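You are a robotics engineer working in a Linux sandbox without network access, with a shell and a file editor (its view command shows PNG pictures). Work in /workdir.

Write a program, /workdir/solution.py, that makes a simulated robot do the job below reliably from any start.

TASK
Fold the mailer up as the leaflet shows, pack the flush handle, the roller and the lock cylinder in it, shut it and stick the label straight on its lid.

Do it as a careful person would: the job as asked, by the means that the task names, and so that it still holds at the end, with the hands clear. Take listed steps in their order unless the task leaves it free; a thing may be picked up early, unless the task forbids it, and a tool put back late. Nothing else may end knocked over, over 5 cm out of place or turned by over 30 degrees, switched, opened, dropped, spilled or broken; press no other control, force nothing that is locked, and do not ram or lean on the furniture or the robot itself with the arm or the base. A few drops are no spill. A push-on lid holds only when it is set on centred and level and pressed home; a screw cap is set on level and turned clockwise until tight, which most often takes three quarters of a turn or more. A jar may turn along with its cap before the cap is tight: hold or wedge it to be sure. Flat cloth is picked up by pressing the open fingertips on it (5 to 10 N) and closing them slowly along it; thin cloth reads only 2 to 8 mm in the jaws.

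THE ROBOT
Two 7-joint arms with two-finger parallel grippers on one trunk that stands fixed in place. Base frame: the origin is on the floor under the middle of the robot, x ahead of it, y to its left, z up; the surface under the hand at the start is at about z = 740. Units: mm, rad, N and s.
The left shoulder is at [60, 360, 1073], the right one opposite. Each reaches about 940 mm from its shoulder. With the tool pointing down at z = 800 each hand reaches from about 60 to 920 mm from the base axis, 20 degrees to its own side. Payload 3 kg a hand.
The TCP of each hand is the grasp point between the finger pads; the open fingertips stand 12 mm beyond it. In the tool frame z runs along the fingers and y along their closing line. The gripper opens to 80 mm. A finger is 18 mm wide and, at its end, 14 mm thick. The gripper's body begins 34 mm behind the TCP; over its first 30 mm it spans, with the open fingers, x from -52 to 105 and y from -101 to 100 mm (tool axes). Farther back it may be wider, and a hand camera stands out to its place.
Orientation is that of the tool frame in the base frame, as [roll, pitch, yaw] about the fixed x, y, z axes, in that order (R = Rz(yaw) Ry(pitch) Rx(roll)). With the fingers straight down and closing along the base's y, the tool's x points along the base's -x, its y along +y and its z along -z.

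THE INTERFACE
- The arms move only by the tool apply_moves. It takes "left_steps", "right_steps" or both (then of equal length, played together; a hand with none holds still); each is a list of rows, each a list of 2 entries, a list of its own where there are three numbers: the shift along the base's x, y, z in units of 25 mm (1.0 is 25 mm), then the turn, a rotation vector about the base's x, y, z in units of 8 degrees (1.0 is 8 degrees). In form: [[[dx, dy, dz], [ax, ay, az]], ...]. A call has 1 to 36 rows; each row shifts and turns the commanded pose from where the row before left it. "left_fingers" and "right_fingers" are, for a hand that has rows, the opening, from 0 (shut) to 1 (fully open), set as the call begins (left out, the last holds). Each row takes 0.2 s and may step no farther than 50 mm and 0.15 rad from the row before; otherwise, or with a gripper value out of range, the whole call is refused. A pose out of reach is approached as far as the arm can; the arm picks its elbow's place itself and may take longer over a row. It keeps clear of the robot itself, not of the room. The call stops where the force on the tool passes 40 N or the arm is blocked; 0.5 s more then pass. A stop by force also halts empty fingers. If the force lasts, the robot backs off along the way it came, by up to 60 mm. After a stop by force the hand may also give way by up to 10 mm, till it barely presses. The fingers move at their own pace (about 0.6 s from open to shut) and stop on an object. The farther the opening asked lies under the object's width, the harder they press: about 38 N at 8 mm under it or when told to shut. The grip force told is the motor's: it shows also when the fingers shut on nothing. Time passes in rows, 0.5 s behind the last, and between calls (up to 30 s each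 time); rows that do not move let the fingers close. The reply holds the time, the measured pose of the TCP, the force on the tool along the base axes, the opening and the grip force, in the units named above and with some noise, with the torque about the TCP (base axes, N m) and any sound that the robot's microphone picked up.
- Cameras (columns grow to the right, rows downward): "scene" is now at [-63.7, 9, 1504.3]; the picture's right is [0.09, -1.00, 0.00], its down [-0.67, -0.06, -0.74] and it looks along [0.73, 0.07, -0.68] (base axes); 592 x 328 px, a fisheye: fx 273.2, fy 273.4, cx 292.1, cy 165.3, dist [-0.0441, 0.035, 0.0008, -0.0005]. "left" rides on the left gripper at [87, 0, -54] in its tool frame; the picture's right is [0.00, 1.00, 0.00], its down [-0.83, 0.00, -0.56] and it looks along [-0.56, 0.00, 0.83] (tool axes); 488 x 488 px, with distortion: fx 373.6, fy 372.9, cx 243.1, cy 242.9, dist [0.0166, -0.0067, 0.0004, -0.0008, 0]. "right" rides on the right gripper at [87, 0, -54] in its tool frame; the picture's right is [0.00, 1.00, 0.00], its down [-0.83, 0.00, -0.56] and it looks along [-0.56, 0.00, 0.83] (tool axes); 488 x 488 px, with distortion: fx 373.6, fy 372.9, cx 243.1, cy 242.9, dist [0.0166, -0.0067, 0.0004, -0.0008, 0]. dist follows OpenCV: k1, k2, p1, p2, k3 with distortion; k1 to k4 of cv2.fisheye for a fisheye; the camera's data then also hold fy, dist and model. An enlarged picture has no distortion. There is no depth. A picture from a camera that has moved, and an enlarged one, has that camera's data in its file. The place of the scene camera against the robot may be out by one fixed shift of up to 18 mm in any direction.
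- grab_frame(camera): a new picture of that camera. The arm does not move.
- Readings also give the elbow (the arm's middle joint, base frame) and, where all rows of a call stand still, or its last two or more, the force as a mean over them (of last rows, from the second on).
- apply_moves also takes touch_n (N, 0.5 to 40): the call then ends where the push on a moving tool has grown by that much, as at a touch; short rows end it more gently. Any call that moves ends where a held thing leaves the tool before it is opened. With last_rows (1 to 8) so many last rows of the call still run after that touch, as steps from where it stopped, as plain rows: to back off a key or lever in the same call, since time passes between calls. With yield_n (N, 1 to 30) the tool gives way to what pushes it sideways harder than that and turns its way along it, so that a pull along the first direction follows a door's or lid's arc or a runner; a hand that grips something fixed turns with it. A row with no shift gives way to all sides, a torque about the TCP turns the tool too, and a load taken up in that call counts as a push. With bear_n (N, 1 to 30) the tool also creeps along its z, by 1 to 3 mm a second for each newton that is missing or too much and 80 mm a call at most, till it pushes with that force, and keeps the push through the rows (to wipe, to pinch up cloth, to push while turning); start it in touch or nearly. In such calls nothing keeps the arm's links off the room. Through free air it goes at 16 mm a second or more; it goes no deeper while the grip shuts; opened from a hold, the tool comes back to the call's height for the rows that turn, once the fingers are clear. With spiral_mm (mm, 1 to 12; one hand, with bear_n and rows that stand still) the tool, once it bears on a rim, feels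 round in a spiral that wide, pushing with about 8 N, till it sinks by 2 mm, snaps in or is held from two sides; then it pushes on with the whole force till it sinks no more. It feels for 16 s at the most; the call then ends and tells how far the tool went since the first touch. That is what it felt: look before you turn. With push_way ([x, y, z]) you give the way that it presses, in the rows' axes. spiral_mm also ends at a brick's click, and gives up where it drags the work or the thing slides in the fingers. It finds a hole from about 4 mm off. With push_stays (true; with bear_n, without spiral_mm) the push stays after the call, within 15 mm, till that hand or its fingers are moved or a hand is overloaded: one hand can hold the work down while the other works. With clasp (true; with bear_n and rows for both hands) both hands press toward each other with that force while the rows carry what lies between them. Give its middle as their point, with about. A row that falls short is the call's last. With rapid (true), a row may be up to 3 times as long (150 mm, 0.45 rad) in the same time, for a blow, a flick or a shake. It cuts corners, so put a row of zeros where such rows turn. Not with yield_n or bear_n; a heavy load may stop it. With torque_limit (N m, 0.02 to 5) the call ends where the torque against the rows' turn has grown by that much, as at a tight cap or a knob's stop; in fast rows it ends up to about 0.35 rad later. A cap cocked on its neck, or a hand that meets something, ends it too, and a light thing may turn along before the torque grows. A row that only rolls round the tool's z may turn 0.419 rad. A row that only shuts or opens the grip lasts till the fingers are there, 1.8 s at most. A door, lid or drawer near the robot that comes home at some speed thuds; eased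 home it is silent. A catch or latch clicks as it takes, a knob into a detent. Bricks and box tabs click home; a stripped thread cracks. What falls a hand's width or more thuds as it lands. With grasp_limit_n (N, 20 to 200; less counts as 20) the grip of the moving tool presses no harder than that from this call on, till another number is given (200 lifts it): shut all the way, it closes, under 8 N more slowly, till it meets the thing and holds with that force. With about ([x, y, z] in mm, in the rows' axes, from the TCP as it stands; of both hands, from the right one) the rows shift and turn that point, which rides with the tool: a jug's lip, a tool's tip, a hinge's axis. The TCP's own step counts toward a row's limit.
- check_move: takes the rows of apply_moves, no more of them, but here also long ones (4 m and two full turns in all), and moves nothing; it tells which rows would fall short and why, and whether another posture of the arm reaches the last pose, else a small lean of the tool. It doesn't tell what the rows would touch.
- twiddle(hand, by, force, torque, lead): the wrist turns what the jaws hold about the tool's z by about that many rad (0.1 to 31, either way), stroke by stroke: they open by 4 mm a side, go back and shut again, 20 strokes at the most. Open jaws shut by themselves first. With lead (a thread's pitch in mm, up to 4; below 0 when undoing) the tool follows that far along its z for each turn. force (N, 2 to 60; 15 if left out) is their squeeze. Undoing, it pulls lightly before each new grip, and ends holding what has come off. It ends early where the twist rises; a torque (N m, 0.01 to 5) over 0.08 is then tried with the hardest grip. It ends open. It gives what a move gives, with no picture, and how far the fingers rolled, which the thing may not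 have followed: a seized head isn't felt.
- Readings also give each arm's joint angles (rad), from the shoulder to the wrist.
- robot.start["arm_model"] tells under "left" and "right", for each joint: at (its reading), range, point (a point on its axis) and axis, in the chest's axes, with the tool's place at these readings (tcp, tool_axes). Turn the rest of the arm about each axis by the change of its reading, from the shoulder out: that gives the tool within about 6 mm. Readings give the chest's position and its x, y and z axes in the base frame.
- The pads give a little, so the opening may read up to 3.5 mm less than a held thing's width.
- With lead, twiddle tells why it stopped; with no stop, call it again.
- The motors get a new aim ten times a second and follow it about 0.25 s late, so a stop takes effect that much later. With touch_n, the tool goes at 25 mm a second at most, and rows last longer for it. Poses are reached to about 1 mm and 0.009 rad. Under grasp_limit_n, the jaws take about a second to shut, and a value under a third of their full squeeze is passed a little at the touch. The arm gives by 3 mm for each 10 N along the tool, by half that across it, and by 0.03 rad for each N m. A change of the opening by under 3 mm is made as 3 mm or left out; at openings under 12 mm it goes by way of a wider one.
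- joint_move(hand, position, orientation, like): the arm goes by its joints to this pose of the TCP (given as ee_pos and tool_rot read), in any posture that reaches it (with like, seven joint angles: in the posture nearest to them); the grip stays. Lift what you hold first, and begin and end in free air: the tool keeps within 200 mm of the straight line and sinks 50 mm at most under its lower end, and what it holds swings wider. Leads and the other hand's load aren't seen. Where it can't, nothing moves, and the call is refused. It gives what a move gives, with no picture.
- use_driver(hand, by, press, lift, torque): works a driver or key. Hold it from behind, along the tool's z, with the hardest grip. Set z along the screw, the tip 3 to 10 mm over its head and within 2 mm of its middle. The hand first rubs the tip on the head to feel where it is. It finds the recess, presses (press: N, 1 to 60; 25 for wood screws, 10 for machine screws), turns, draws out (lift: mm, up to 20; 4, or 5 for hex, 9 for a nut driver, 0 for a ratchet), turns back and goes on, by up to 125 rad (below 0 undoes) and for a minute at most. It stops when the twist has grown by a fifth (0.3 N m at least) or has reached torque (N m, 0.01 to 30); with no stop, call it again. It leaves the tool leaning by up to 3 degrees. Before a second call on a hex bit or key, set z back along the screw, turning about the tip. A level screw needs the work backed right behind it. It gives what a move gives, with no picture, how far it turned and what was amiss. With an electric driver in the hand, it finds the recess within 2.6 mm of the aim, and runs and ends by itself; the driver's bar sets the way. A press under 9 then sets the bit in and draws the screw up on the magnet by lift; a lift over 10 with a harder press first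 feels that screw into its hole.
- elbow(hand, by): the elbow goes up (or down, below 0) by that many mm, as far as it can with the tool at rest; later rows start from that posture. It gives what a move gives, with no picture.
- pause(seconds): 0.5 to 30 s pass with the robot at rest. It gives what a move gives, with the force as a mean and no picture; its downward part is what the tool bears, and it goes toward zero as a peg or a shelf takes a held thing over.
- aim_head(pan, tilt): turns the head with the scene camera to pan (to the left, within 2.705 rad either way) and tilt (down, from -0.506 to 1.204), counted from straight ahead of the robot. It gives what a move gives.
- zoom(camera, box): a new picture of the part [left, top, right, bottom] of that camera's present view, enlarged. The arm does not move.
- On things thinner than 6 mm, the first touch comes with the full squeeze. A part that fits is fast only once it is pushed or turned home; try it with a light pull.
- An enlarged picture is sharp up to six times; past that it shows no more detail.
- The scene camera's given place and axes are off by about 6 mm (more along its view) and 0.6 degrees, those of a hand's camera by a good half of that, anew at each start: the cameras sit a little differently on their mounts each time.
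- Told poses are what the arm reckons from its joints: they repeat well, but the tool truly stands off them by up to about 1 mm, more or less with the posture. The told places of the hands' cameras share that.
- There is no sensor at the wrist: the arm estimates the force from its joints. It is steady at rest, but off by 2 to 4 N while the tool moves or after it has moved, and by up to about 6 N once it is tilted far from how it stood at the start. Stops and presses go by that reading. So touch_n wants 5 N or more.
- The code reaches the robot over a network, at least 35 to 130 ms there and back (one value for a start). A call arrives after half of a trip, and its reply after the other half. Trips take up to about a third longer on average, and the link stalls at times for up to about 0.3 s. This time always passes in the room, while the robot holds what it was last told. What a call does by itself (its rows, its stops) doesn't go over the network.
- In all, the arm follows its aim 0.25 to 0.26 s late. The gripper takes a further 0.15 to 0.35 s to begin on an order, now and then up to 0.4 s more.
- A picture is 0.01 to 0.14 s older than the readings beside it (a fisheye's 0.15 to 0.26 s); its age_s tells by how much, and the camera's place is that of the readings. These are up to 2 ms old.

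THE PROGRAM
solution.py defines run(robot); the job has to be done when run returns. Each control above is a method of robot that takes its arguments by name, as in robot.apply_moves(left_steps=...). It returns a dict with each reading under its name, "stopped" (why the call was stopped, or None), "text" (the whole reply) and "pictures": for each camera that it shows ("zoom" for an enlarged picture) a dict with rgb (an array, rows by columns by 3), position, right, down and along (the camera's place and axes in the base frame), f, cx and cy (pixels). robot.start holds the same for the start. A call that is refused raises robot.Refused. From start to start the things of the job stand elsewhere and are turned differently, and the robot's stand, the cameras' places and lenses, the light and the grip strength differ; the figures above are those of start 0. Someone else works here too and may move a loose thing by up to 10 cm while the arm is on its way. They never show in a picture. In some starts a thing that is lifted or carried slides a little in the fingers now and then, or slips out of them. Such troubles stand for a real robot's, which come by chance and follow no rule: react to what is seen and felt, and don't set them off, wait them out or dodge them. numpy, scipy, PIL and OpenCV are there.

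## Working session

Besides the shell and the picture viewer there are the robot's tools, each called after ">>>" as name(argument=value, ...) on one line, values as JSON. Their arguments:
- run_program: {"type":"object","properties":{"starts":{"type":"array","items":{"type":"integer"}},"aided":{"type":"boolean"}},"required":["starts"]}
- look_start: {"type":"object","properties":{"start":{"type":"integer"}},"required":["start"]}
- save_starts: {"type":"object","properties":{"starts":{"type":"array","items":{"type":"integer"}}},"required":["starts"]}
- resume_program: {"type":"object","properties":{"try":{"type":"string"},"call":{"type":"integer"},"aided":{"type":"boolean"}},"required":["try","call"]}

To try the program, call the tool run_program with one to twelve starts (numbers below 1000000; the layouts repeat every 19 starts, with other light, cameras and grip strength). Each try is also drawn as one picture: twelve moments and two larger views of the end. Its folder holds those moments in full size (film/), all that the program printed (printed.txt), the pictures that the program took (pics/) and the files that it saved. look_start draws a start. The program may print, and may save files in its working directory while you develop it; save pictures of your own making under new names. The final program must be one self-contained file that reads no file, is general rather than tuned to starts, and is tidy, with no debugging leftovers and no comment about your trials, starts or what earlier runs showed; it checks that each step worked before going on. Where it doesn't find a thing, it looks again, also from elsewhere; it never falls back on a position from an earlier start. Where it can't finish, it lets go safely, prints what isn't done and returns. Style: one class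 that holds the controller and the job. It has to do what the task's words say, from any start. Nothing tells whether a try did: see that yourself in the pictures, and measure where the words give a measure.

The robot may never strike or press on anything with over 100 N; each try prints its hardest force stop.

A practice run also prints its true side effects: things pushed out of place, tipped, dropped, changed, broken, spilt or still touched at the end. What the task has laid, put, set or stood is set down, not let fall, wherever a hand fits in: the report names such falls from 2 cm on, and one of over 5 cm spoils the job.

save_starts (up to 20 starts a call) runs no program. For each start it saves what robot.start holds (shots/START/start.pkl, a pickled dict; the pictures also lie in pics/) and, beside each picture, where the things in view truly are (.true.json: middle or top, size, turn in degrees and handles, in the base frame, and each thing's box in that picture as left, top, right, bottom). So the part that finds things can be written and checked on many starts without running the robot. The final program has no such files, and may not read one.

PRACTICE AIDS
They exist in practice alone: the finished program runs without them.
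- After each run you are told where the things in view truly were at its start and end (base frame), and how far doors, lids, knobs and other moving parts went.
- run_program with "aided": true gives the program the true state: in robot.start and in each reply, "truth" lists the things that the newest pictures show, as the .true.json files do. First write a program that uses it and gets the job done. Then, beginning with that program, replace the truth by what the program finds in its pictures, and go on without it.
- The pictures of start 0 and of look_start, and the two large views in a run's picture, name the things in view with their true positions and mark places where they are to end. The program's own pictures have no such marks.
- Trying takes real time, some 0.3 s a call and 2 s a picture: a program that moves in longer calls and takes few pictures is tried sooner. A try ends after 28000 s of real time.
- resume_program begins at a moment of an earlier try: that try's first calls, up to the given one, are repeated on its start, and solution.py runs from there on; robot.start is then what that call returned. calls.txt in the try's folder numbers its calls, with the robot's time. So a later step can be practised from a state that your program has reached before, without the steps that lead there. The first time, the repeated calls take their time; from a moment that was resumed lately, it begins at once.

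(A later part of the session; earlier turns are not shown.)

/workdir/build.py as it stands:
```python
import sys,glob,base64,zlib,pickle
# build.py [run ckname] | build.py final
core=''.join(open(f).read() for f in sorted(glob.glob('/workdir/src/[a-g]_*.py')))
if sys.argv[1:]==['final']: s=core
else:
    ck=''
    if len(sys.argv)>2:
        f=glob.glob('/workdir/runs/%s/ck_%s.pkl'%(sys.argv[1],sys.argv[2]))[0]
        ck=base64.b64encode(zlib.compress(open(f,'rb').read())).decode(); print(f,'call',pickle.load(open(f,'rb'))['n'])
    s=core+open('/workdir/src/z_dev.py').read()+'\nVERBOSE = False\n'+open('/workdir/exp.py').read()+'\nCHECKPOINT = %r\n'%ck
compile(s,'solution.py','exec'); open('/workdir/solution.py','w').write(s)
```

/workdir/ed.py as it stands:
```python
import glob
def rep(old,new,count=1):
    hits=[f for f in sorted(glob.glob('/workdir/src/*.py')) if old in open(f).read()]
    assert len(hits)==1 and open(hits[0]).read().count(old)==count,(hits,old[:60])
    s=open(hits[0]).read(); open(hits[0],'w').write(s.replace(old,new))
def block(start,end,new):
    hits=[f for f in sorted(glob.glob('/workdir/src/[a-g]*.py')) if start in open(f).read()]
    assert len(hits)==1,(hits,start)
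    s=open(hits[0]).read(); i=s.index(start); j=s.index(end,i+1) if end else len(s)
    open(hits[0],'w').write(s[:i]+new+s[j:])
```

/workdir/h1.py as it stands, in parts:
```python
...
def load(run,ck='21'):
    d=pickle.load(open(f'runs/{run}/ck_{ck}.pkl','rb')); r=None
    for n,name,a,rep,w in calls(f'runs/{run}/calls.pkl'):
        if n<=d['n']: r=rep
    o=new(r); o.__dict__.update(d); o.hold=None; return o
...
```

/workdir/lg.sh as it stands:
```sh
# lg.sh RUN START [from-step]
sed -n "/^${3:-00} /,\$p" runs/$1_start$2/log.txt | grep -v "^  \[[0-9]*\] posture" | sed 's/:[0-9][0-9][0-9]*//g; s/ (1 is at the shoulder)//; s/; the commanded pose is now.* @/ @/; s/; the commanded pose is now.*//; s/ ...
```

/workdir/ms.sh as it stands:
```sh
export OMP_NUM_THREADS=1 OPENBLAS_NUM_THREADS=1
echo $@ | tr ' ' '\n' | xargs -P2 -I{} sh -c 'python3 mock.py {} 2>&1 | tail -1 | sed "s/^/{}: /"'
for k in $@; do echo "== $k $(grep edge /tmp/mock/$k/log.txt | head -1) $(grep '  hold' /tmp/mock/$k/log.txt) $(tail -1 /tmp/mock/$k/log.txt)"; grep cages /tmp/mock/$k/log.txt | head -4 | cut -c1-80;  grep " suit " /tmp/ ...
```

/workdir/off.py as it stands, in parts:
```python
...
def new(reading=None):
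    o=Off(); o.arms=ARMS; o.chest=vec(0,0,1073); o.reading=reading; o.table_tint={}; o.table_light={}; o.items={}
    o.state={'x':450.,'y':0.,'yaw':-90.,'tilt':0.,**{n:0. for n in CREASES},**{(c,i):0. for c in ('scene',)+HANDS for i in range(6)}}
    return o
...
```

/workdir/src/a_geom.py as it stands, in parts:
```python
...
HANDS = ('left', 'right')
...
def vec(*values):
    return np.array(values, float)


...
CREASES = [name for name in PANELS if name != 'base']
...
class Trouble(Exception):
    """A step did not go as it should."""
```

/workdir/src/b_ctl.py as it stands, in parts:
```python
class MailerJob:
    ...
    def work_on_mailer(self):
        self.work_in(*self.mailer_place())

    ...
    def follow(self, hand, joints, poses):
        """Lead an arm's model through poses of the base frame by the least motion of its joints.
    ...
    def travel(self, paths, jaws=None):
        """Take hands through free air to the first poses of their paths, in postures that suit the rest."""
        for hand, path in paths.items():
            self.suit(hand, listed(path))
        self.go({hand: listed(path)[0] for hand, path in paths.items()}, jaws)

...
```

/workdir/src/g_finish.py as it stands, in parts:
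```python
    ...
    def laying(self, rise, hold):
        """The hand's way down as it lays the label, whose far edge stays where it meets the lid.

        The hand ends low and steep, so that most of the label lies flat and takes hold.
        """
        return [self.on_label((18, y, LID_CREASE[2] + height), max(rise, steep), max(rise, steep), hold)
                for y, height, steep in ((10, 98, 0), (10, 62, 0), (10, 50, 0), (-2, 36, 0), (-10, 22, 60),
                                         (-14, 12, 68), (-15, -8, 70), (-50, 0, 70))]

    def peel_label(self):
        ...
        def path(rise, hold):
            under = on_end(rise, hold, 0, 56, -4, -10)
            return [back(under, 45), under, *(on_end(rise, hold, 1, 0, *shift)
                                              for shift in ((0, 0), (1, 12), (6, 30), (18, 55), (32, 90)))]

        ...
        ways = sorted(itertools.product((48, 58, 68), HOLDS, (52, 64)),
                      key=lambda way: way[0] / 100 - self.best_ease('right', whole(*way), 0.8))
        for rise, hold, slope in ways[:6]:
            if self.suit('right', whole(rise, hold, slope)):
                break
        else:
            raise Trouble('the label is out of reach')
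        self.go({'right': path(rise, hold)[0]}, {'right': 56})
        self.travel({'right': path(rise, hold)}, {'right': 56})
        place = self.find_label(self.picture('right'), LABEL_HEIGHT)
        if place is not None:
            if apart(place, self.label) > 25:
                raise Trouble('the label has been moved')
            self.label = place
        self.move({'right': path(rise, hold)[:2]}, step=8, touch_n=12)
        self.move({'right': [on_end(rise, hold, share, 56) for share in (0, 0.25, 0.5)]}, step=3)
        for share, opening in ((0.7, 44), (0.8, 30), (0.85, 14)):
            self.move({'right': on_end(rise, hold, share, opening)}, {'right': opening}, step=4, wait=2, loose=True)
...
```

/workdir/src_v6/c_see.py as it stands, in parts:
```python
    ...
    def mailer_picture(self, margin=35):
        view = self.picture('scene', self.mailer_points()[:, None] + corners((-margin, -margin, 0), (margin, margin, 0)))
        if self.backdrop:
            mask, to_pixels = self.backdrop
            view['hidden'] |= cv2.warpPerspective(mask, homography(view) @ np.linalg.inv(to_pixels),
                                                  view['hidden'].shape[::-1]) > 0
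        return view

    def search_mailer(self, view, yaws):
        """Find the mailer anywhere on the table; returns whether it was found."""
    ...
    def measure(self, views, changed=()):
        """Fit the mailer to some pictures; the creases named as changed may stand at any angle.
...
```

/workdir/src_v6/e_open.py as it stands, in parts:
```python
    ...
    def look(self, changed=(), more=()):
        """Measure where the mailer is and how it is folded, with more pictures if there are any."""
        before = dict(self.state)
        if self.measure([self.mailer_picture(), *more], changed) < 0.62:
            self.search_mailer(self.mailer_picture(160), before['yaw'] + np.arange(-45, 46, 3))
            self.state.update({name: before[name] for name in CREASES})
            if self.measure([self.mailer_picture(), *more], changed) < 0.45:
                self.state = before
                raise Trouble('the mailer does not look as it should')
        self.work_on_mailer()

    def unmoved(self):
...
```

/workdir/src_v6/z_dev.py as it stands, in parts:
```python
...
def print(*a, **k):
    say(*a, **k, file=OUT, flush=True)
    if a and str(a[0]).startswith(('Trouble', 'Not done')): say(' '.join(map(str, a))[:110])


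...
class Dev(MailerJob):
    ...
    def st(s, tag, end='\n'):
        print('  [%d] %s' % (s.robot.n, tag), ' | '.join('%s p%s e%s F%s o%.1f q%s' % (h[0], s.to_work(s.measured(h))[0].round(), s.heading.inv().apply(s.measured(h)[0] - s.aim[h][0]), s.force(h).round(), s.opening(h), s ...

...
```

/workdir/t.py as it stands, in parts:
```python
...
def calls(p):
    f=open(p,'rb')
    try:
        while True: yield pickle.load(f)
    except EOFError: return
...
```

View /workdir/v.png

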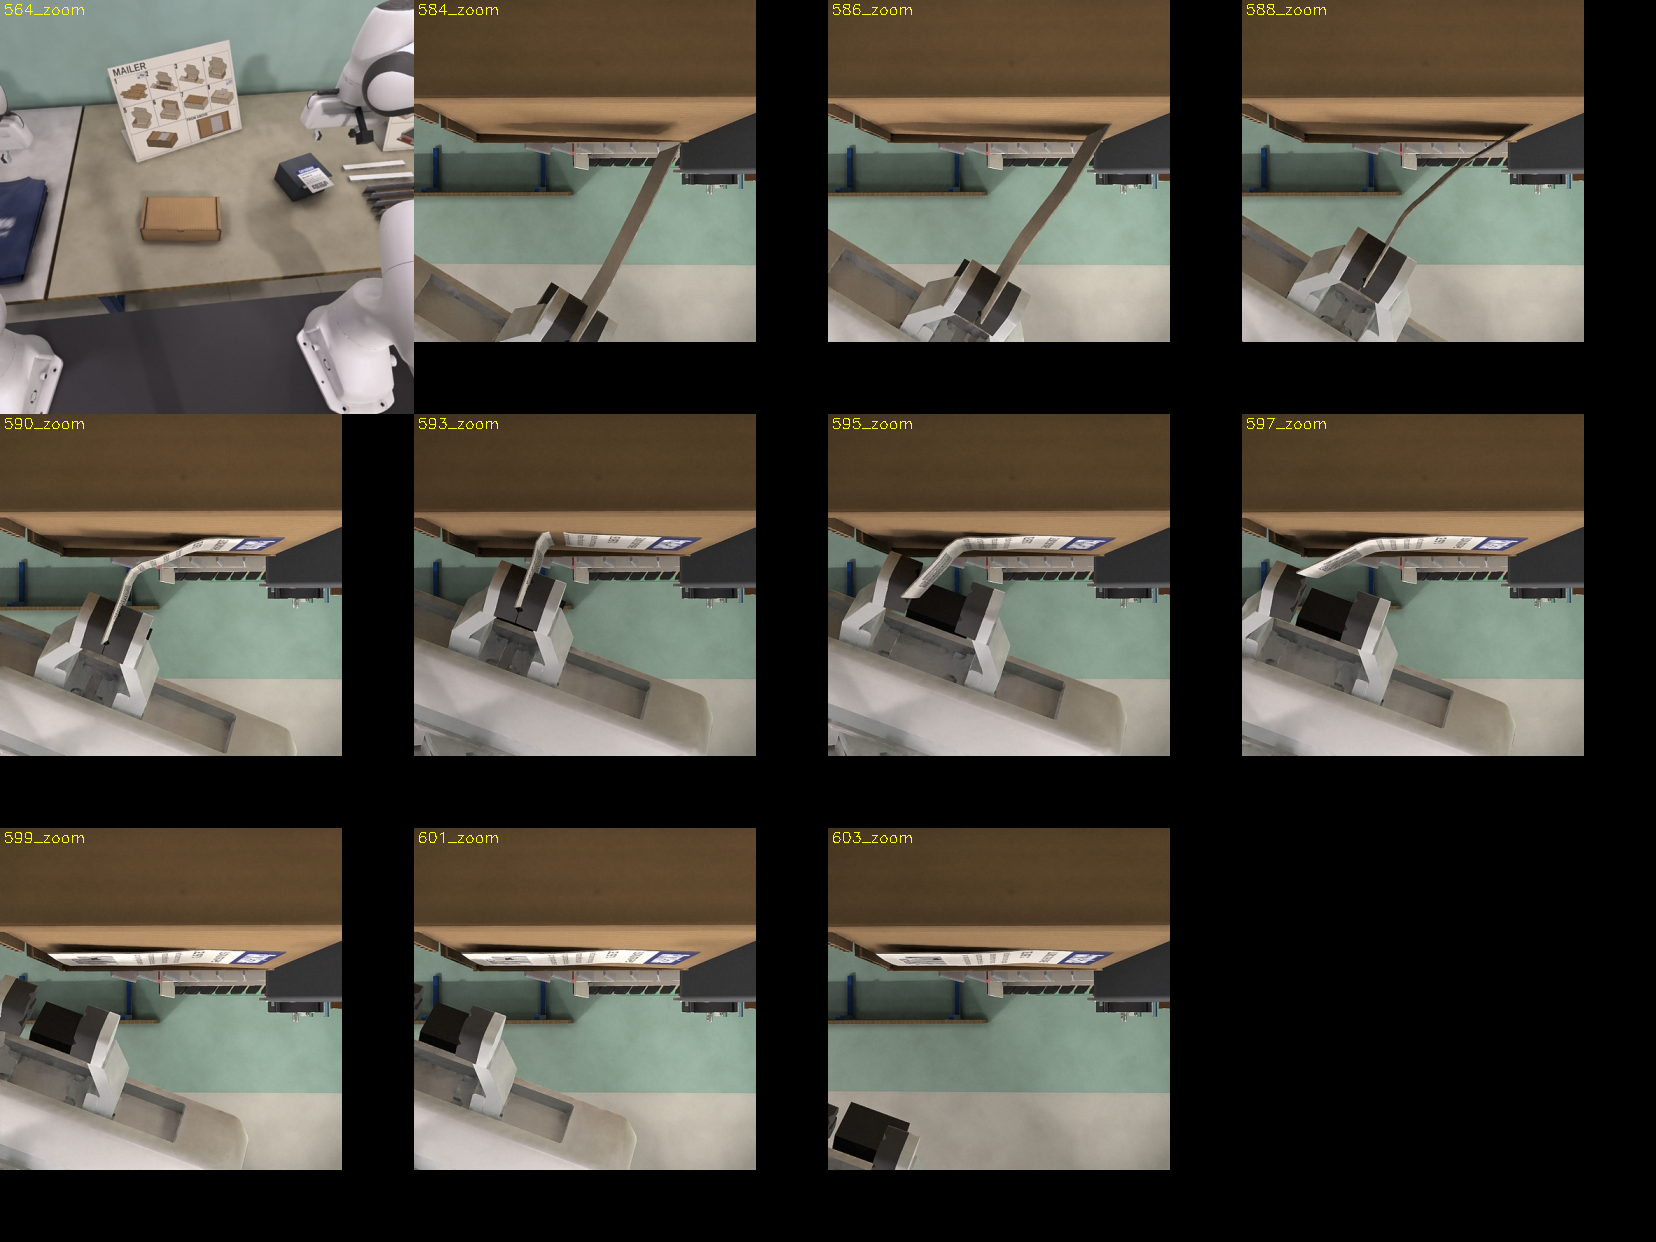

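```bash
cd /workdir
python3 - <<'EOF'
from ed import *
rep("""((10, 98, 0), (10, 62, 0), (10, 50, 0), (-2, 36, 0), (-10, 22, 60),
                                         (-14, 12, 68), (-15, -8, 70), (-50, 0, 70))""","""((12, 98, 0), (12, 62, 0), (12, 50, 0), (0, 36, 0), (-8, 22, 60),
                                         (-12, 12, 68), (-13, -8, 70), (-48, 0, 70))""")
EOF
W=260 sh lg.sh 103 2492 01 | head -40; grep -h -B3 -A3 "STOP.*slide_blank" runs/09[38]*/log.txt | cut -c1-260; cat c2.py
```

```text
01 making room @20 t=27 cpu=2
  [21] label 75.0 [ 355.2 -405.7  274.3] ([354.0, -407.0, 815.0], -86.0, 0, 'rel 141') mine 141.3
  edge 276.0 start [475.5 -73.2 132.9] stage [500.  30. 270.] work [460. -10. -90.] 38
  [25] aside lock cylinder [553.4 307.1 114.9] [596. 305. 120.] 0
  [39] aside flush handle [443.5 302.1  34.7] [716. 275. 120.] 0
  [57] look 0.91 moved[0.5 1.2 0.1] err[-0.4 -1.2 -0.1]  
  cages 38 [(15, {'left': ((1, -1), 0), 'right': ((-1, 1), 90)}), (12, {'left': ((1, -1), 0), 'right': ((-1, 1), 0)})]
  [72] look 0.93 moved[ 1.1 -0.5 -0.9] err[-0.5 -1.2  0.6]  
  cages 23 [(22, {'left': ((-1, -1), 0), 'right': ((1, 1), 90)}), (21, {'left': ((-1, -1), 0), 'right': ((1, 1), 90)})]
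  [84] STOP stopped in row 36 (left hand): the force on the tool passed its limit at 40 N (the reading @ slide_blank < make_room
        l p[  98. -140.   12.] e[270.3 -71.3  -0.9] F[-0.  1.  0.] o0.0 q[-0.9  1.1  1.1  2.5 -1.6  0.9  1.5] | r p[-24. 207.  12.] e[-191.1  133.4   -0.8] F[-3.  2. -0.] o0.0 q[-0.7  0.9  1.   2.2 -1.3  0.7 -0.4]
  [84] raised at slide_blank < make_room
Trouble in making room: stopped in row 36 (left hand): the force on the tool passed its limit at 40 N (the readings are from after the stop)
  [91] look 0.09 moved[-34.5 -36.8  86.4] err[ 34.5  36.8 -86.4]  
Trouble in making room: the mailer does not look as it should
  [95] look 0.09 moved[-34.5 -36.8  86.4] err[ 34.5  36.8 -86.4]  
Trouble in making room: the mailer does not look as it should
  [99] look 0.08 moved[-34.5 -36.8  86.4] err[ 34.5  36.8 -86.4]  
Trouble in making room: the mailer does not look as it should
  [103] look 0.09 moved[-34.5 -36.8  86.4] err[ 34.5  36.8 -86.4]  
Trouble in making room: the mailer does not look as it should
  [107] look 0.08 moved[-34.5 -36.8  86.4] err[ 34.5  36.8 -86.4]  
Trouble in making room: the mailer does not look as it should
Not done: making room, creasing the right inner wall, creasing the left inner wall, creasing the front wall, folding the right back ear, folding the left back ear, raising the front wall, standing the front wall upright, folding the left front ear, folding the
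end @109 t=142
  [55] locate roller [571.2 250.5  -1.3] changed 3 err [ 7.2 -3.5] -0
  [57] look 0.95 moved[-1.7 -1.   0.4] err[ 1.6  1.  -0.4]  
  cages 6 [(5, {'left': ((-1, -1), 0), 'right': ((1, 1), 0)}), (5, {'left': ((-1, 1), 0), 'right': ((1, -1), 0)})]
  [65] STOP stopped in row 3 (right hand): the force on the tool passed its limit at 40 N (the reading @ slide_blank:1364 < make_room:1121
        l p[-176.  -73.   25.] e[  0.4  -1.1 -47.5] F[-0.  2.  2.] o0.0 q[-0.4  0.9  1.   2.3 -1.2  0.7  1.5] | r p[176.  72.  25.] e[  0.   -0.8 -46.9] F[-0. -0. -0.] o4.2 q[ 0.1  0.6  0.   2.1 -0.   0.4  0.1]
  [65] raised at slide_blank:1364 < make_room:1121
Trouble in making room: stopped in row 3 (right hand): the force on the tool passed its limit at 40 N (the readings are from after the stop); the commanded pose is now the measured one
--
  edge 328.0 start [ 532.6 -123.1  -86.4] stage [462. -50. -90.] work [462. -20. -90.] 6
  [76] look 0.95 moved[-1.6 -0.9  0.4] err[ 1.8  0.9 -0.4]  
  cages 6 [(5, {'left': ((-1, -1), 0), 'right': ((1, 1), 0)}), (5, {'left': ((-1, 1), 0), 'right': ((1, -1), 0)})]
  [84] STOP stopped in row 3 (right hand): the force on the tool passed its limit at 40 N (the reading @ slide_blank:1364 < make_room:1121
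        l p[-176.  -73.   25.] e[ -0.1   0.  -46.4] F[-1.  0.  0.] o0.0 q[-0.4  0.9  1.   2.3 -1.2  0.7  1.5] | r p[175.  73.  26.] e[ -0.3  -0.3 -45.5] F[-2. -1. -1.] o0.0 q[ 0.1  0.6  0.   2.1 -0.   0.4  0.1]
  [84] raised at slide_blank:1364 < make_room:1121
Trouble in making room: stopped in row 3 (right hand): the force on the tool passed its limit at 40 N (the readings are from after the stop); the commanded pose is now the measured one
--
  edge 328.0 start [ 532.5 -123.   -86.4] stage [462. -50. -90.] work [462. -20. -90.] 6
  [95] look 0.95 moved[-1.5 -1.   0.4] err[ 1.8  0.9 -0.4]  
  cages 6 [(5, {'left': ((-1, -1), 0), 'right': ((1, 1), 0)}), (5, {'left': ((-1, 1), 0), 'right': ((1, -1), 0)})]
  [103] STOP stopped in row 3 (right hand): the force on the tool passed its limit at 40 N (the reading @ slide_blank:1364 < make_room:1121
        l p[-176.  -72.   27.] e[ -0.9  -0.5 -45.1] F[-1.  1.  2.] o0.0 q[-0.4  0.8  0.9  2.3 -1.2  0.7  1.5] | r p[175.  72.  26.] e[ -0.7  -1.2 -45.8] F[-0. -1. -1.] o0.0 q[ 0.1  0.6  0.   2.1 -0.   0.4  0.1]
  [103] raised at slide_blank:1364 < make_room:1121
Trouble in making room: stopped in row 3 (right hand): the force on the tool passed its limit at 40 N (the readings are from after the stop); the commanded pose is now the measured one
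--
  edge 328.0 start [ 532.7 -123.   -86.4] stage [462. -50. -90.] work [462. -20. -90.] 6
  [114] look 0.94 moved[-1.7 -1.   0.4] err[ 1.8  0.9 -0.4]  
  cages 6 [(5, {'left': ((-1, -1), 0), 'right': ((1, 1), 0)}), (5, {'left': ((-1, 1), 0), 'right': ((1, -1), 0)})]
  [122] STOP stopped in row 3 (right hand): the force on the tool passed its limit at 40 N (the reading @ slide_blank:1364 < make_room:1121
        l p[-176.  -72.   24.] e[ -0.4   0.3 -49.4] F[-2.  2.  1.] o0.0 q[-0.3  0.8  0.9  2.3 -1.2  0.7  1.5] | r p[176.  72.  24.] e[  1.   -1.3 -48.7] F[ 1. -1.  1.] o0.0 q[ 0.1  0.6  0.   2.1 -0.   0.4  0.1]
  [122] raised at slide_blank:1364 < make_room:1121
Trouble in making room: stopped in row 3 (right hand): the force on the tool passed its limit at 40 N (the readings are from after the stop); the commanded pose is now the measured one
--
  [133] look 0.94 moved[-1.7 -0.9  0.4] err[ 1.8  0.9 -0.4]  
  cages 6 [(5, {'left': ((-1, -1), 0), 'right': ((1, 1), 0)}), (5, {'left': ((-1, 1), 0), 'right': ((1, -1), 0)})]
  [134] posture left 1 off 0.02
  [142] STOP stopped in row 3 (right hand): the force on the tool passed its limit at 40 N (the reading @ slide_blank:1364 < make_room:1121
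        l p[-176.  -72.   24.] e[ -0.2   0.2 -47.2] F[-2.  1.  1.] o0.0 q[-0.4  0.9  1.   2.3 -1.3  0.8  1.6] | r p[177.  72.  25.] e[  1.3  -1.5 -48.4] F[-1.  1. -2.] o0.0 q[ 0.1  0.6  0.   2.1 -0.   0.4  0.1]
  [142] raised at slide_blank:1364 < make_room:1121
Trouble in making room: stopped in row 3 (right hand): the force on the tool passed its limit at 40 N (the readings are from after the stop); the commanded pose is now the measured one
--
  edge 328.0 start [ 532.7 -123.1  -86.4] stage [462. -50. -90.] work [462. -20. -90.] 6
  [153] look 0.93 moved[-1.7 -0.9  0.4] err[ 1.8  0.9 -0.4]  
  cages 6 [(5, {'left': ((-1, -1), 0), 'right': ((1, 1), 0)}), (5, {'left': ((-1, 1), 0), 'right': ((1, -1), 0)})]
  [161] STOP stopped in row 3 (right hand): the force on the tool passed its limit at 40 N (the reading @ slide_blank:1364 < make_room:1121
        l p[-177.  -73.   26.] e[ -1.3   0.3 -45.5] F[-1.  1.  1.] o0.0 q[-0.4  0.9  1.   2.3 -1.2  0.7  1.5] | r p[176.  72.  28.] e[  0.8  -0.1 -44.3] F[ 0. -1.  0.] o0.0 q[ 0.1  0.6  0.   2.1 -0.   0.4  0.1]
  [161] raised at slide_blank:1364 < make_room:1121
Trouble in making room: stopped in row 3 (right hand): the force on the tool passed its limit at 40 N (the readings are from after the stop); the commanded pose is now the measured one
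--
  [71] look 0.86 moved[ 0.3 -1.6  0.7] err[-0.7  1.2 -0.7]  
  cages 7 [(6, {'left': ((-1, -1), 0), 'right': ((1, 1), 0)}), (6, {'left': ((-1, 1), 0), 'right': ((1, -1), 0)})]
  [72] posture left 1 off 0.02
  [83] STOP stopped in row 8 (right hand): the force on the tool passed its limit at 40 N (the reading @ slide_blank:1367 < make_room:1121
        l p[-216.  -43.   13.] e[-44.2  25.2   0.2] F[0. 0. 1.] o0.0 q[-0.2  0.8  0.9  2.4 -1.3  0.6  1.8] | r p[137.  73.  13.] e[-35.2   4.   -0.5] F[-0. -0. -1.] o0.0 q[ 0.2  0.5 -0.   2.4  0.1  0.2 -0. ]
  [83] raised at slide_blank:1367 < make_room:1121
Trouble in making room: stopped in row 8 (right hand): the force on the tool passed its limit at 40 N (the readings are from after the stop); the commanded pose is now the measured one
--
  [62] suit left 0.53 True [335. 139. 812.] suit:2064 < travel:557 < approach:1067 < slide_blank:1363
  [63] suit right 0.42 True [ 363. -238.  812.] suit:2064 < travel:557 < approach:1067 < slide_blank:1363
  [64] ease right 0.42 [ 0.4  0.   0.   2.9 -0.   0.2 -0.8] travel:558 < approach:1067 < slide_blank:1363 < make_room:1121
  [69] STOP stopped in row 4 (right hand): the force on the tool passed its limit at 40 N (the reading @ slide_blank:1367 < make_room:1121
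        l p[-178.  -64.   14.] e[-6.3  4.   1.1] F[-1. -0.  1.] o0.0 q[ 0.7  0.3 -0.   2.8  0.   0.  -2.8] | r p[159.  81.  15.] e[-8.   7.6  1.4] F[1. 1. 2.] o5.0 q[ 0.4  0.3  0.   2.8 -0.  -0.  -0.8]
  [69] raised at slide_blank:1367 < make_room:1121
Trouble in making room: stopped in row 4 (right hand): the force on the tool passed its limit at 40 N (the readings are from after the stop); the commanded pose is now the measured one
--
  [84] suit left 0.53 True [342. 145. 812.] suit:2064 < travel:557 < approach:1067 < slide_blank:1363
  [85] suit right 0.45 True [ 368. -232.  812.] suit:2064 < travel:557 < approach:1067 < slide_blank:1363
  [86] ease right 0.44 [ 0.3  0.   0.1  2.9 -0.   0.2 -0.8] travel:558 < approach:1067 < slide_blank:1363 < make_room:1121
  [91] STOP stopped in row 8 (right hand): the force on the tool passed its limit at 40 N (the reading @ slide_blank:1367 < make_room:1121
        l p[-203.  -37.   13.] e[-31.2  31.2   0. ] F[ 0. -0. -1.] o0.0 q[ 0.6  0.4  0.   2.7  0.1  0.1 -3. ] | r p[136. 104.  13.] e[-31.2  30.9  -0.6] F[ 0. -1.  2.] o0.0 q[ 0.4  0.4  0.   2.7 -0.1  0.1 -0.8]
  [91] raised at slide_blank:1367 < make_room:1121
Trouble in making room: stopped in row 8 (right hand): the force on the tool passed its limit at 40 N (the readings are from after the stop); the commanded pose is now the measured one
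import sys
from t import *
run=sys.argv[1]; a,b=int(sys.argv[2]),int(sys.argv[3])
for n,name,k,r,w in calls(f'runs/{run}/calls.pkl'):
    if a<=n<=b:
        print(n,name,len(k.get('left_steps',[])),{x:round(k[x]*80) for x in k if 'fingers' in x},'|',' | '.join('%s %s o%.1f F%s'%(h[0],np.round(r[h+'_ee_pos']),r[h+'_opening'],np.round(r[h+'_force'])) for h in (sys.argv[4:] or ['left'])),(r['stopped'] or '')[:50],w[:50])
```

```bash
cd /workdir && python3 c2.py 103_start2492 78 86 left right; python3 - <<'EOF'
from t import *
for n,name,k,r,w in calls('runs/103_start2492/calls.pkl'):
    if n==83: prev=r
    if n==84:
        print(r['text'][:700])
        for h in HANDS:
            p=vec(*prev[h+'_ee_pos']); R=Rotation.from_euler('xyz',prev[h+'_tool_rot']); o=new(prev); o.arms=pickle.load(open('runs/103_start2492/ck_01.pkl','rb'))['arms']; q=vec(*prev[h+'_joint angles'])
            for i,(d,t) in enumerate(k[h+'_steps']):
                p=p+25*np.array(d); R=Rotation.from_rotvec(8*np.array(t),degrees=True)*R
                q,e=o.follow(h,q,[(p,R)])
                if i%5==0: print(h,i,p.round(1),q,'%.2f'%e)
EOF
```

```text
79 apply_moves 14 {'left_fingers': 0, 'right_fingers': 0} | l [680.  95. 813.] o0.0 F[-2. -1. -1.] | r [337. -64. 812.] o0.0 F[ 0. -0. -0.]  travel:557 < approach:1073 < slide_blank:1368 < ma
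81 apply_moves 3 {} | l [679.  96. 761.] o0.0 F[ 1. -1.  2.] | r [336. -64. 762.] o0.0 F[ 1. -2. -0.]  slide_blank:1370 < make_room:1125
82 apply_moves 3 {} | l [679.  95. 752.] o0.0 F[ 0. -1.  4.] | r [337. -64. 753.] o0.0 F[ 1. -1.  2.]  slide_blank:1371 < make_room:1125
83 apply_moves 2 {} | l [676.  91. 752.] o0.0 F[1. 0. 2.] | r [340. -60. 753.] o0.0 F[ 0. -2. -0.]  slide_blank:1372 < make_room:1125
84 apply_moves 36 {} | l [403. 155. 752.] o0.0 F[ 0. -0.  0.] | r [ 535. -188.  752.] o0.0 F[ 3. -2. -0.] stopped in row 36 (left hand): the force on the to slide_blank:1373 < make_room:1125
85 apply_moves 3 {} | l [403. 155. 752.] o0.0 F[ 0. -1.  1.] | r [ 535. -188.  752.] o0.0 F[ 2. -2. -0.]  get_clear:1976
86 apply_moves 4 {} | l [402. 155. 802.] o0.0 F[ 1. -2.  0.] | r [ 535. -188.  752.] o0.0 F[ 2. -1.  0.]  get_clear:1980
time: 123.6
left_ee_pos: [403.2, 154.7, 752.3]
left_tool_rot: [-3.141, 0.002, 3.115]
left_force: [0.3, -0.5, 0.1]
left_torque: [0.04, 0.01, -0.05]
left_opening: 0.0
left_finger_force: 0.0
left_joint angles: [-0.888, 1.059, 1.131, 2.522, -1.599, 0.909, 1.501]
left_elbow: [303.1, 539.9, 1197.2]
right_ee_pos: [535.4, -188.4, 752.4]
right_tool_rot: [3.141, 0.005, -1.593]
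right_force: [2.9, -2.1, -0.3]
right_torque: [0.25, 0.29, 0.17]
right_opening: 0.0
right_finger_force: 31.9
right_joint angles: [-0.719, 0.927, 0.951, 2.22, -1.276, 0.744, -0.387]
right_elbow: [316.0, -494.9, 1223.9]
left joints allow a turn about the tool's z of: [5.061, -0.524]
right joints allow a turn about the tool's z of: 
left 0 [670.1  99.3 752.4] [-0.48  1.36  1.13  1.61 -1.36  1.14 -0.46] 1.00
left 5 [640.4 132.5 752.4] [-0.6   1.3   1.12  1.78 -1.37  1.09 -0.21] 1.00
left 10 [604.8 157.3 752.4] [-0.7   1.24  1.12  1.94 -1.39  1.05  0.05] 1.00
left 15 [564.9 174.3 752.4] [-0.79  1.18  1.11  2.1  -1.42  1.    0.32] 1.00
left 20 [522.3 182.1 752.4] [-0.86  1.13  1.11  2.24 -1.46  0.96  0.6 ] 1.00
left 25 [479.  181.  752.4] [-0.9   1.09  1.12  2.36 -1.5   0.92  0.9 ] 1.00
left 30 [436.9 170.4 752.4] [-0.91  1.06  1.12  2.46 -1.55  0.9   1.21] 1.00
left 35 [397.9 151.5 752.4] [-0.88  1.05  1.13  2.53 -1.59  0.9   1.54] 1.00
right 0 [342.2 -66.9 753.1] [-0.41  0.78  0.96  2.51 -1.41  0.63  1.69] 1.00
right 5 [ 355.5 -100.1  753.1] [-0.51  0.76  0.96  2.55 -1.44  0.61  1.41] 1.00
right 10 [ 375.9 -130.1  753.1] [-0.59  0.75  0.95  2.55 -1.44  0.6   1.11] 1.00
right 15 [ 402.  -155.3  753.1] [-0.67  0.75  0.94  2.53 -1.42  0.6   0.8 ] 1.00
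right 20 [ 433.1 -174.2  753.1] [-0.72  0.78  0.94  2.48 -1.39  0.62  0.48] 1.00
right 25 [ 467.3 -186.3  753.1] [-0.74  0.82  0.95  2.41 -1.35  0.65  0.17] 1.00
right 30 [ 503.3 -190.6  753.1] [-0.74  0.88  0.95  2.32 -1.32  0.7  -0.13] 1.00
right 35 [ 539.5 -187.4  753.1] [-0.72  0.94  0.96  2.21 -1.28  0.76 -0.41] 1.00
```

```bash
cd /workdir && grep -h "left the tool" runs/098*/log.txt runs/103*/log.txt | sed 's/.*@//' | sed 's/:[0-9]*//g' | sort | uniq -c; for n in "flush handle" roller "lock cylinder"; do grep -H "in_tray $n" runs/098*/log.txt runs/103*/log.txt | sed 's/runs.//; s/.log.txt//; s/array//' | awk '{printf "%s ", $0; print ""}' | cut -c1-110 | sed 's/in_tray//; s/  */ /g' | paste - - ; done; grep -H "locate" runs/098*/log.txt runs/103*/log.txt | awk '{for(i=1;i<=NF;i++) if($i=="changed" && ($(i+1)>9||$(i+1)=="inf")) print}' | cut -c1-150; grep -H "NOT unmoved" runs/098*/log.txt runs/103*/log.txt | cut -c1-200
```

```text
     14  roll_side < <genexpr> < lock_side < fold_left_side
     30  roll_side < <genexpr> < lock_side < fold_right_side
098_start1229: [404] flush handle True (([-33.9, 7.9, 11. ]), 0, 0) 	098_start1478: [387] flush handle True (([-34.7, 8.6, 11. ]), 0, 1) 
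098_start1547: [427] flush handle True (([-35.4, 8.8, 11. ]), 0, 0) 	098_start1819: [424] flush handle True (([-35.2, 7.5, 11. ]), 0, 1) 
098_start191: [427] flush handle True (([-31.6, 8.9, 11. ]), 0, -1) 	098_start1974: [421] flush handle True (([-35.3, 8.4, 11. ]), 0, 0) 
098_start2112: [482] flush handle True (([-31.2, 9.2, 11. ]), 0, 0) 	098_start2289: [464] flush handle True (([-33.1, 7.7, 11. ]), 0, -1) 
098_start401: [431] flush handle True (([-34.3, 9.2, 11. ]), 0, 0) 	098_start632: [450] flush handle True (([-34.7, 9.5, 11. ]), 0, 1) 
098_start900: [419] flush handle True (([-34.7, 8.3, 11. ]), 0, 1) 	103_start2490: [430] flush handle True (([-35.1, 8.8, 11. ]), 0, -1) 
103_start2494: [410] flush handle True (([-36.6, 9.5, 11. ]), 0, -1) 	103_start2495: [425] flush handle True (([-37.2, 8. , 11. ]), 0, 0) 
103_start2497: [432] flush handle True (([-36.2, 7.7, 11. ]), 0, 0) 	103_start2499: [403] flush handle True (([-32.8, 8.8, 11. ]), 0, 0) 
103_start2501: [425] flush handle True (([-33.6, 9.5, 11. ]), 0, 0) 	103_start2502: [400] flush handle True (([-35.8, 8.3, 11. ]), 0, 0) 
103_start2504: [401] flush handle True (([-35.8, 7.9, 11. ]), 0, 0) 	103_start2506: [438] flush handle True (([-35.4, 7. , 11. ]), 0, 0) 
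103_start2507: [416] flush handle True (([-34.2, 6.9, 11. ]), 0, -1) 	
098_start1229: [425] roller True (([62.8, 11.5, 11. ]), 0, -90) 	098_start1478: [408] roller True (([62.2, 11.1, 11. ]), 0, 90) 
098_start1547: [449] roller True (([58. , 5.1, 11. ]), 0, 88) 	098_start1819: [445] roller True (([64.8, 11. , 11. ]), 0, -87) 
098_start191: [449] roller True (([63.4, 12.8, 11. ]), 0, 90) 	098_start1974: [442] roller True (([55.6, 3.5, 11. ]), 0, 89) 
098_start2112: [503] roller True (([56.7, 8.6, 11. ]), 0, -89) 	098_start2289: [499] roller True (([66.1, 11.6, 11. ]), 0, -89) 
098_start401: [452] roller True (([66., 11., 11.]), 0, -89) 	098_start632: [471] roller True (([66. , 11.6, 11. ]), 0, -88) 
098_start900: [440] roller True (([65.4, 12.3, 11. ]), 0, 90) 	103_start2490: [452] roller True (([66.9, 11.2, 11. ]), 0, 90) 
103_start2494: [431] roller True (([65.5, 11.6, 11. ]), 0, -90) 	103_start2495: [446] roller True (([55.2, 5. , 11. ]), 0, 89) 
103_start2497: [454] roller True (([57.8, 5.1, 11. ]), 0, 89) 	103_start2499: [424] roller True (([56.7, 6.3, 11. ]), 0, 89) 
103_start2501: [446] roller True (([64. , 13.7, 11. ]), 0, 90) 	103_start2502: [421] roller True (([63.7, 12. , 11. ]), 0, -89) 
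103_start2504: [422] roller True (([65.1, 10.3, 11. ]), 0, -88) 	103_start2506: [459] roller True (([57.7, 3.7, 11. ]), 0, 88) 
103_start2507: [437] roller True (([56.8, 4.1, 11. ]), 0, 89) 	
098_start1229: [447] lock cylinder True (([-19.8, -29.7, 10. ]), 8, 0) 	098_start1478: [429] lock cylinder True (([-21.9, -29.6, 10. ]), 8, 0) 
098_start1547: [471] lock cylinder True (([-19.9, -30. , 10. ]), 8, 0) 	098_start1819: [466] lock cylinder True (([-20.6, -31.2, 10. ]), 8, 0) 
098_start191: [470] lock cylinder True (([-20.2, -28.2, 10. ]), 8, 0) 	098_start1974: [466] lock cylinder True (([-20.4, -30.3, 10. ]), 8, 1) 
098_start2112: [524] lock cylinder True (([-21. , -26.7, 10. ]), 8, 1) 	098_start2289: [520] lock cylinder True (([-20.5, -29. , 10. ]), 8, 0) 
098_start401: [473] lock cylinder True (([-19.7, -28.8, 10. ]), 8, 0) 	098_start632: [506] lock cylinder True (([-20.7, -32.1, 10. ]), 8, 0) 
098_start900: [461] lock cylinder True (([-20.2, -24.9, 10. ]), 8, 0) 	103_start2490: [473] lock cylinder True (([-21.2, -28.6, 10. ]), 8, 0) 
103_start2494: [466] lock cylinder True (([-21.1, -30.2, 10. ]), 8, 0) 	103_start2495: [467] lock cylinder True (([-20. , -32.3, 10. ]), 8, 0) 
103_start2497: [476] lock cylinder True (([-20.8, -30.1, 10. ]), 8, -1) 	103_start2499: [445] lock cylinder True (([-21.4, -29.1, 10. ]), 8, 0) 
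103_start2501: [467] lock cylinder True (([-20.7, -26.2, 10. ]), 8, 0) 	103_start2502: [443] lock cylinder True (([-19.6, -30.7, 10. ]), 8, 0) 
103_start2504: [443] lock cylinder True (([-19.1, -30.3, 10. ]), 8, 0) 	103_start2506: [494] lock cylinder True (([-21. , -30.9, 10. ]), 8, 0) 
103_start2507: [458] lock cylinder True (([-20.6, -31.2, 10. ]), 8, 0) 	
runs/098_start1112/log.txt:  [28] locate lock cylinder [470.  185.2 133.7] changed 13 err [3.  4.2] -0
runs/098_start1974/log.txt:  [447] locate lock cylinder [632.4 259.7  61. ] changed 18 err [ 2.4 -0.3] -0
```

```bash
cd /workdir && python3 - <<'EOF'
from ed import *
rep("""        if self.measure([self.mailer_picture(), *more], changed) < 0.62:
            self.search_mailer(self.mailer_picture(160), before['yaw'] + np.arange(-45, 46, 3))
            self.state.update({name: before[name] for name in CREASES})
            if self.measure([self.mailer_picture(), *more], changed) < 0.45:
                self.state = before
                raise Trouble('the mailer does not look as it should')
        self.work_on_mailer()
""","""        for reach, least in ((0, 0.62), (45, 0.45), (180, 0.55)):
            if reach:
                self.search_mailer(self.mailer_picture(160), before['yaw'] + np.arange(-reach, reach + 1, 3))
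            if self.measure([self.mailer_picture(), *more], changed) >= least:
                return self.work_on_mailer()
            self.state = dict(before)
        raise Trouble('the mailer does not look as it should')
""")
EOF
grep -h " look " runs/098*/log.txt runs/103*/log.txt | awk '{print $3}' | sort -n | awk '{a[NR]=$1} END{print NR, a[1],a[10],a[15],a[20],a[30],a[50],a[100],a[int(NR/2)]}'
python3 - <<'EOF'
from t import *
for k in list(range(3000,3020))+[0,8]:
    try: st=pickle.load(open(f'shots/{k}/start.pkl','rb'))
    except Exception as e: print(k,e); continue
    out=[]
    for c in ('scene','left','right'):
        im=st['pictures'][c]['rgb']; g=cv2.cvtColor(im,cv2.COLOR_RGB2GRAY).astype(np.float32)
        noise=np.median(np.abs(g-cv2.GaussianBlur(g,(0,0),1)))
        if c=='scene': im=im[120:200,230:380]
        out.append('%s %s n%.1f'%(c[0],np.median(im.reshape(-1,3),0).astype(int),noise))
    print(k,k%19,' | '.join(out))
EOF
```

```text
622 making 0.09 0.66 0.67 0.69 0.72 0.77 0.86
3000 17 s [180 149 116] n0.8 | l [213 185 158] n0.7 | r [160 142 123] n0.6
3001 18 s [226 194 160] n0.8 | l [196 171 136] n0.6 | r [183 152 118] n0.7
3002 0 s [139 114  91] n1.6 | l [146 130 110] n0.9 | r [133 114  92] n1.3
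3003 1 s [164 139 115] n1.4 | l [163 145 128] n0.5 | r [156 140 126] n0.6
3004 2 s [221 188 134] n1.0 | l [176 163 149] n1.3 | r [174 146 121] n0.7
3005 3 s [199 183 159] n1.1 | l [183 164 145] n0.7 | r [153 148 131] n0.4
3006 4 s [166 163 150] n1.3 | l [153 152 143] n1.2 | r [163 164 155] n0.6
3007 5 s [144 148 137] n1.1 | l [138 127 114] n0.7 | r [141 127 110] n0.5
3008 6 s [155 122  95] n1.1 | l [158 136 114] n1.2 | r [155 133 111] n1.0
3009 7 s [138 114  89] n0.9 | l [157 127 103] n0.8 | r [143 127 108] n0.6
3010 8 s [137 116  97] n1.1 | l [134 119 101] n1.2 | r [132 110  86] n1.0
3011 9 s [89 85 79] n1.2 | l [142 129 112] n1.2 | r [163 153 135] n1.1
3012 10 s [203 171 133] n1.3 | l [200 183 156] n0.7 | r [203 170 131] n1.2
3013 11 s [164 133 103] n1.4 | l [182 164 143] n0.5 | r [150 145 132] n0.7
3014 12 s [164 135 105] n0.9 | l [138 127 108] n0.9 | r [121 103  87] n1.5
3015 13 s [149 133 108] n1.1 | l [171 157 138] n0.8 | r [178 163 139] n0.9
3016 14 s [187 173 157] n1.3 | l [166 164 152] n0.9 | r [152 142 124] n1.3
3017 15 s [182 159 139] n0.8 | l [160 150 129] n0.5 | r [153 138 116] n0.6
3018 16 s [185 162 137] n1.3 | l [186 172 147] n0.4 | r [165 157 134] n0.5
3019 17 s [182 157 125] n1.3 | l [173 148 125] n0.5 | r [165 146 121] n1.4
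0 0 s [197 168 145] n0.9 | l [187 167 141] n0.8 | r [167 153 127] n1.1
8 8 s [144 117  87] n0.7 | l [153 139 117] n1.2 | r [167 144 117] n0.8
```

```bash
cd /workdir && : > exp.py && python3 build.py && sh ms.sh 0 17 2>&1 | tail -12; grep -c EASE /tmp/mock/0/log.txt /tmp/mock/17/log.txt; sed -n '/^21 /,$p' /tmp/mock/0/log.txt /tmp/mock/17/log.txt | cut -c1-160 | head -30
```

```text
  [133] suit right 0.20 True [ 458. -137.  810.] suit < rock_forward
  [206] suit left 0.34 True [337. 131. 819.] suit < pinch
  [227] suit left 0.37 True [332. 123. 830.] suit < pinch
  [249] suit right 0.28 True [ 332. -165.  830.] suit < pinch
== 17   edge 240.0 start [ 391.6 -113.1  -82. ] stage [374. -10. -90.] work [414. -10. -90.] 6   hold (45, -1) end @549 t=1028
  cages 6 [(5, {'left': ((-1, -1), 270), 'right': ((1, 1), 270)}), (3, {'left': 
  [43] suit left 0.35 True [356. 237. 857.] suit < pick < set_aside
  [93] suit right 0.42 True [ 374. -272.  765.] suit < raise_flap
  [132] suit left 0.21 True [434. 164. 810.] suit < rock_forward
  [134] suit right 0.20 True [ 434. -187.  810.] suit < rock_forward
  [207] suit left 0.29 True [353. 140. 819.] suit < pinch
  [250] suit right 0.33 True [ 346. -156.  830.] suit < pinch
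/tmp/mock/0/log.txt:32
/tmp/mock/17/log.txt:34
21 sticking the label on @499 t=965 cpu=36
  [500] label 60.5 None None 
  [501] label 75.0 [ 358.9 -405.5  264. ] None mine -5.9
  [502] posture right 5 off 0.00
  [503] suit right 0.57 True [ 322. -432.  843.] suit:2097 < peel_label:1877 < put_label_on:1923
  [505] suit right 0.57 True [ 322. -432.  843.] suit:2097 < travel:568 < peel_label:1882 < put_label_on:1923
  [507] label 75.0 [ 358.7 -407.   263.9] None mine -6.0
  hold (45, -1)
  [525] label 60.5 [392.7 -35.  269.9] None mine 0.0
  [526] look 0.95 [392.6 -23.1 -90. ] 
22 pressing the label down @526 t=1011 cpu=48
  [527] label 60.5 [392.7 -35.1 270. ] None mine 0.0
  [528] posture right 1 off 0.00
  [548] look 0.92 [392.6 -23.2 -90. ] 
end @548 t=1039
00 finding the blank @0 t=0 cpu=1
  [20] look 0.99 [ 391.6 -113.1  -82. ] 
01 making room @20 t=25 cpu=2
  [21] label 75.0 [ 480.6 -427.4  288. ] None mine 10.0
  edge 240.0 start [ 391.6 -113.1  -82. ] stage [374. -10. -90.] work [414. -10. -90.] 6
  [25] aside flush handle [462.4 196.8  80.1] [540. 260.   0.] 0
  [26] posture left 1 off 0.00
  [40] aside roller [355.7 236.6 170.7] [680. 230.  60.] 0
  [42] posture left 0 off 0.00
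  [43] suit left 0.35 True [356. 237. 857.] suit:2097 < travel:568 < pick:1291 < set_aside:1327
   EASE left 0.33 [ 0.2  0.1  0.1  2.9 -0.2  0.1  0.3] pick:1294 < set_aside:1327 < clear_way:1241 < make_room:1136
  [46] ease left 0.33 [ 0.2  0.1  0.1  2.9 -0.2  0.1  0.3] pick:1294 < set_aside:1327 < clear_way:1241 < make_room:1136
   EASE left 0.35 [ 0.3  0.2  0.   2.9 -0.3  0.   0.4] pick:1298 < set_aside:1327 < clear_way:1241 < make_room:1136
  [48] ease left 0.40 [ 0.3  0.2  0.   2.9 -0.3  0.   0.4] pick:1298 < set_aside:1327 < clear_way:1241 < make_room:1136
   EASE left 0.44 [ 0.4  0.3 -0.   2.9 -0.3 -0.   0.4] pick:1299 < set_aside:1327 < clear_way:1241 < make_room:1136
```

```bash
cd /workdir && python3 - <<'EOF'
from ed import *
rep("""        self.travel({'right': path(rise, hold)}, {'right': 56})
""","")
EOF
sed -n '/def peel_label/,/def label_on_lid/p' src/g_finish.py; python3 build.py && sh ms.sh 3 9 2>&1 >/dev/null; for k in 3 9; do sed -n '/^21 /,$p' /tmp/mock/$k/log.txt | cut -c1-160 | head -16; done
```

```text
    def peel_label(self):
        """Lift the end of the label that sticks out of the feeder with one finger, pinch it, and peel it up."""
        def on_end(rise, hold, share, opening, dy=0, dz=0):
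            bend = (0, LABEL_END - LABEL[1] / 2 + dy, LABEL_HEIGHT + dz)
            return self.seen_from(self.label, self.on_label(bend, share * rise, rise, hold, opening))

        def path(rise, hold):
            under = on_end(rise, hold, 0, 56, -4, -10)
            return [back(under, 45), under, *(on_end(rise, hold, 1, 0, *shift)
                                              for shift in ((0, 0), (1, 12), (6, 30), (18, 55), (32, 90)))]

        def whole(rise, hold, slope):
            peeling, laying = path(rise, hold), self.laying(slope, hold)
            return peeling + self.route('right', peeling[-1], laying[0], LABEL_CARRIED) + laying[1:]

        self.seek_label()
        ways = sorted(itertools.product((48, 58, 68), HOLDS, (52, 64)),
                      key=lambda way: way[0] / 100 - self.best_ease('right', whole(*way), 0.8))
        for rise, hold, slope in ways[:6]:
            if self.suit('right', whole(rise, hold, slope)):
                break
        else:
            raise Trouble('the label is out of reach')
        self.go({'right': path(rise, hold)[0]}, {'right': 56})
        place = self.find_label(self.picture('right'), LABEL_HEIGHT)
        if place is not None:
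            if apart(place, self.label) > 25:
                raise Trouble('the label has been moved')
            self.label = place
        self.move({'right': path(rise, hold)[:2]}, step=8, touch_n=12)
        self.move({'right': [on_end(rise, hold, share, 56) for share in (0, 0.25, 0.5)]}, step=3)
        for share, opening in ((0.7, 44), (0.8, 30), (0.85, 14)):
            self.move({'right': on_end(rise, hold, share, opening)}, {'right': opening}, step=4, wait=2, loose=True)
        self.hold = hold
        self.move({'right': on_end(rise, hold, 1, 0)}, {'right': 0}, wait=4, strict=False, loose=True)
        self.move({'right': path(rise, hold)[3:]}, {'right': 0}, step=6)
        if self.opening('right') < 0.1:
            raise Trouble('the label is not in the fingers')

    def lay_label(self):
        """Set the label's far edge on the lid, roll the rest down after it, and draw the finger off."""
        way = max((self.laying(slope, self.hold) for slope in (52, 58, 64)),
                  key=lambda way: min(self.ease('right', way), 0.7))
        self.approach({'right': way}, {'right': 0})
        self.move({'right': way[1]}, step=10, wait=5)
        self.move({'right': way[2:6]}, step=4, loose=True)
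        self.move({'right': way[6]}, step=1.5, touch_n=8, strict=False, loose=True)
        down = self.now('right')
        self.move(jaws={'right': 22}, wait=5, loose=True)
        self.move({'right': [shifted(down, dy=-4, dz=4), shifted(down, dy=-36, dz=4)]}, step=4, loose=True)
        self.move({'right': shifted(down, dy=-36, dz=55)})

    def label_on_lid(self):
21 sticking the label on @490 t=932 cpu=35
  [491] label 60.5 None None 
  [492] label 75.0 [ 354.2 -405.6  273.9] None mine 4.8
  [493] posture right 5 off 0.00
  [496] label 75.0 [ 354. -407.  274.] None mine 4.9
  hold (45, -1)
   EASE right -1.90 [ 2.5  0.3 -2.7  2.6  0.2  0.8 -0.3] park:576 < label_on_lid:1914 < put_label_on:1924
  [514] label 60.5 [450.4 -28.3 269.2] None mine 0.0
  [515] look 0.97 [450.3 -16.3 -90.9] 
22 pressing the label down @515 t=976 cpu=46
  [516] label 60.5 [450.3 -28.7 269.1] None mine -0.0
  [517] posture right 0 off 0.00
  [537] look 0.97 [450.1 -16.7 -90.9] 
end @537 t=1004
21 sticking the label on @523 t=970 cpu=38
  [524] label 60.5 None None 
  [525] label 75.0 [ 399.8 -532.3  243.2] None mine -27.3
  [526] posture right 5 off 0.00
  [529] label 75.0 [ 399.1 -534.2  243.1] None mine -27.4
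  hold (45, -1)
  [547] label 60.5 [398.7 -77.5 270.6] None mine 0.1
  [548] look 0.92 [398.6 -65.5 -89.4] 
22 pressing the label down @548 t=1015 cpu=51
  [549] label 60.5 [398.8 -77.7 270.6] None mine 0.0
  [550] posture right 1 off 0.00
  [570] look 0.97 [398.7 -65.8 -89.4] 
end @570 t=1043
```

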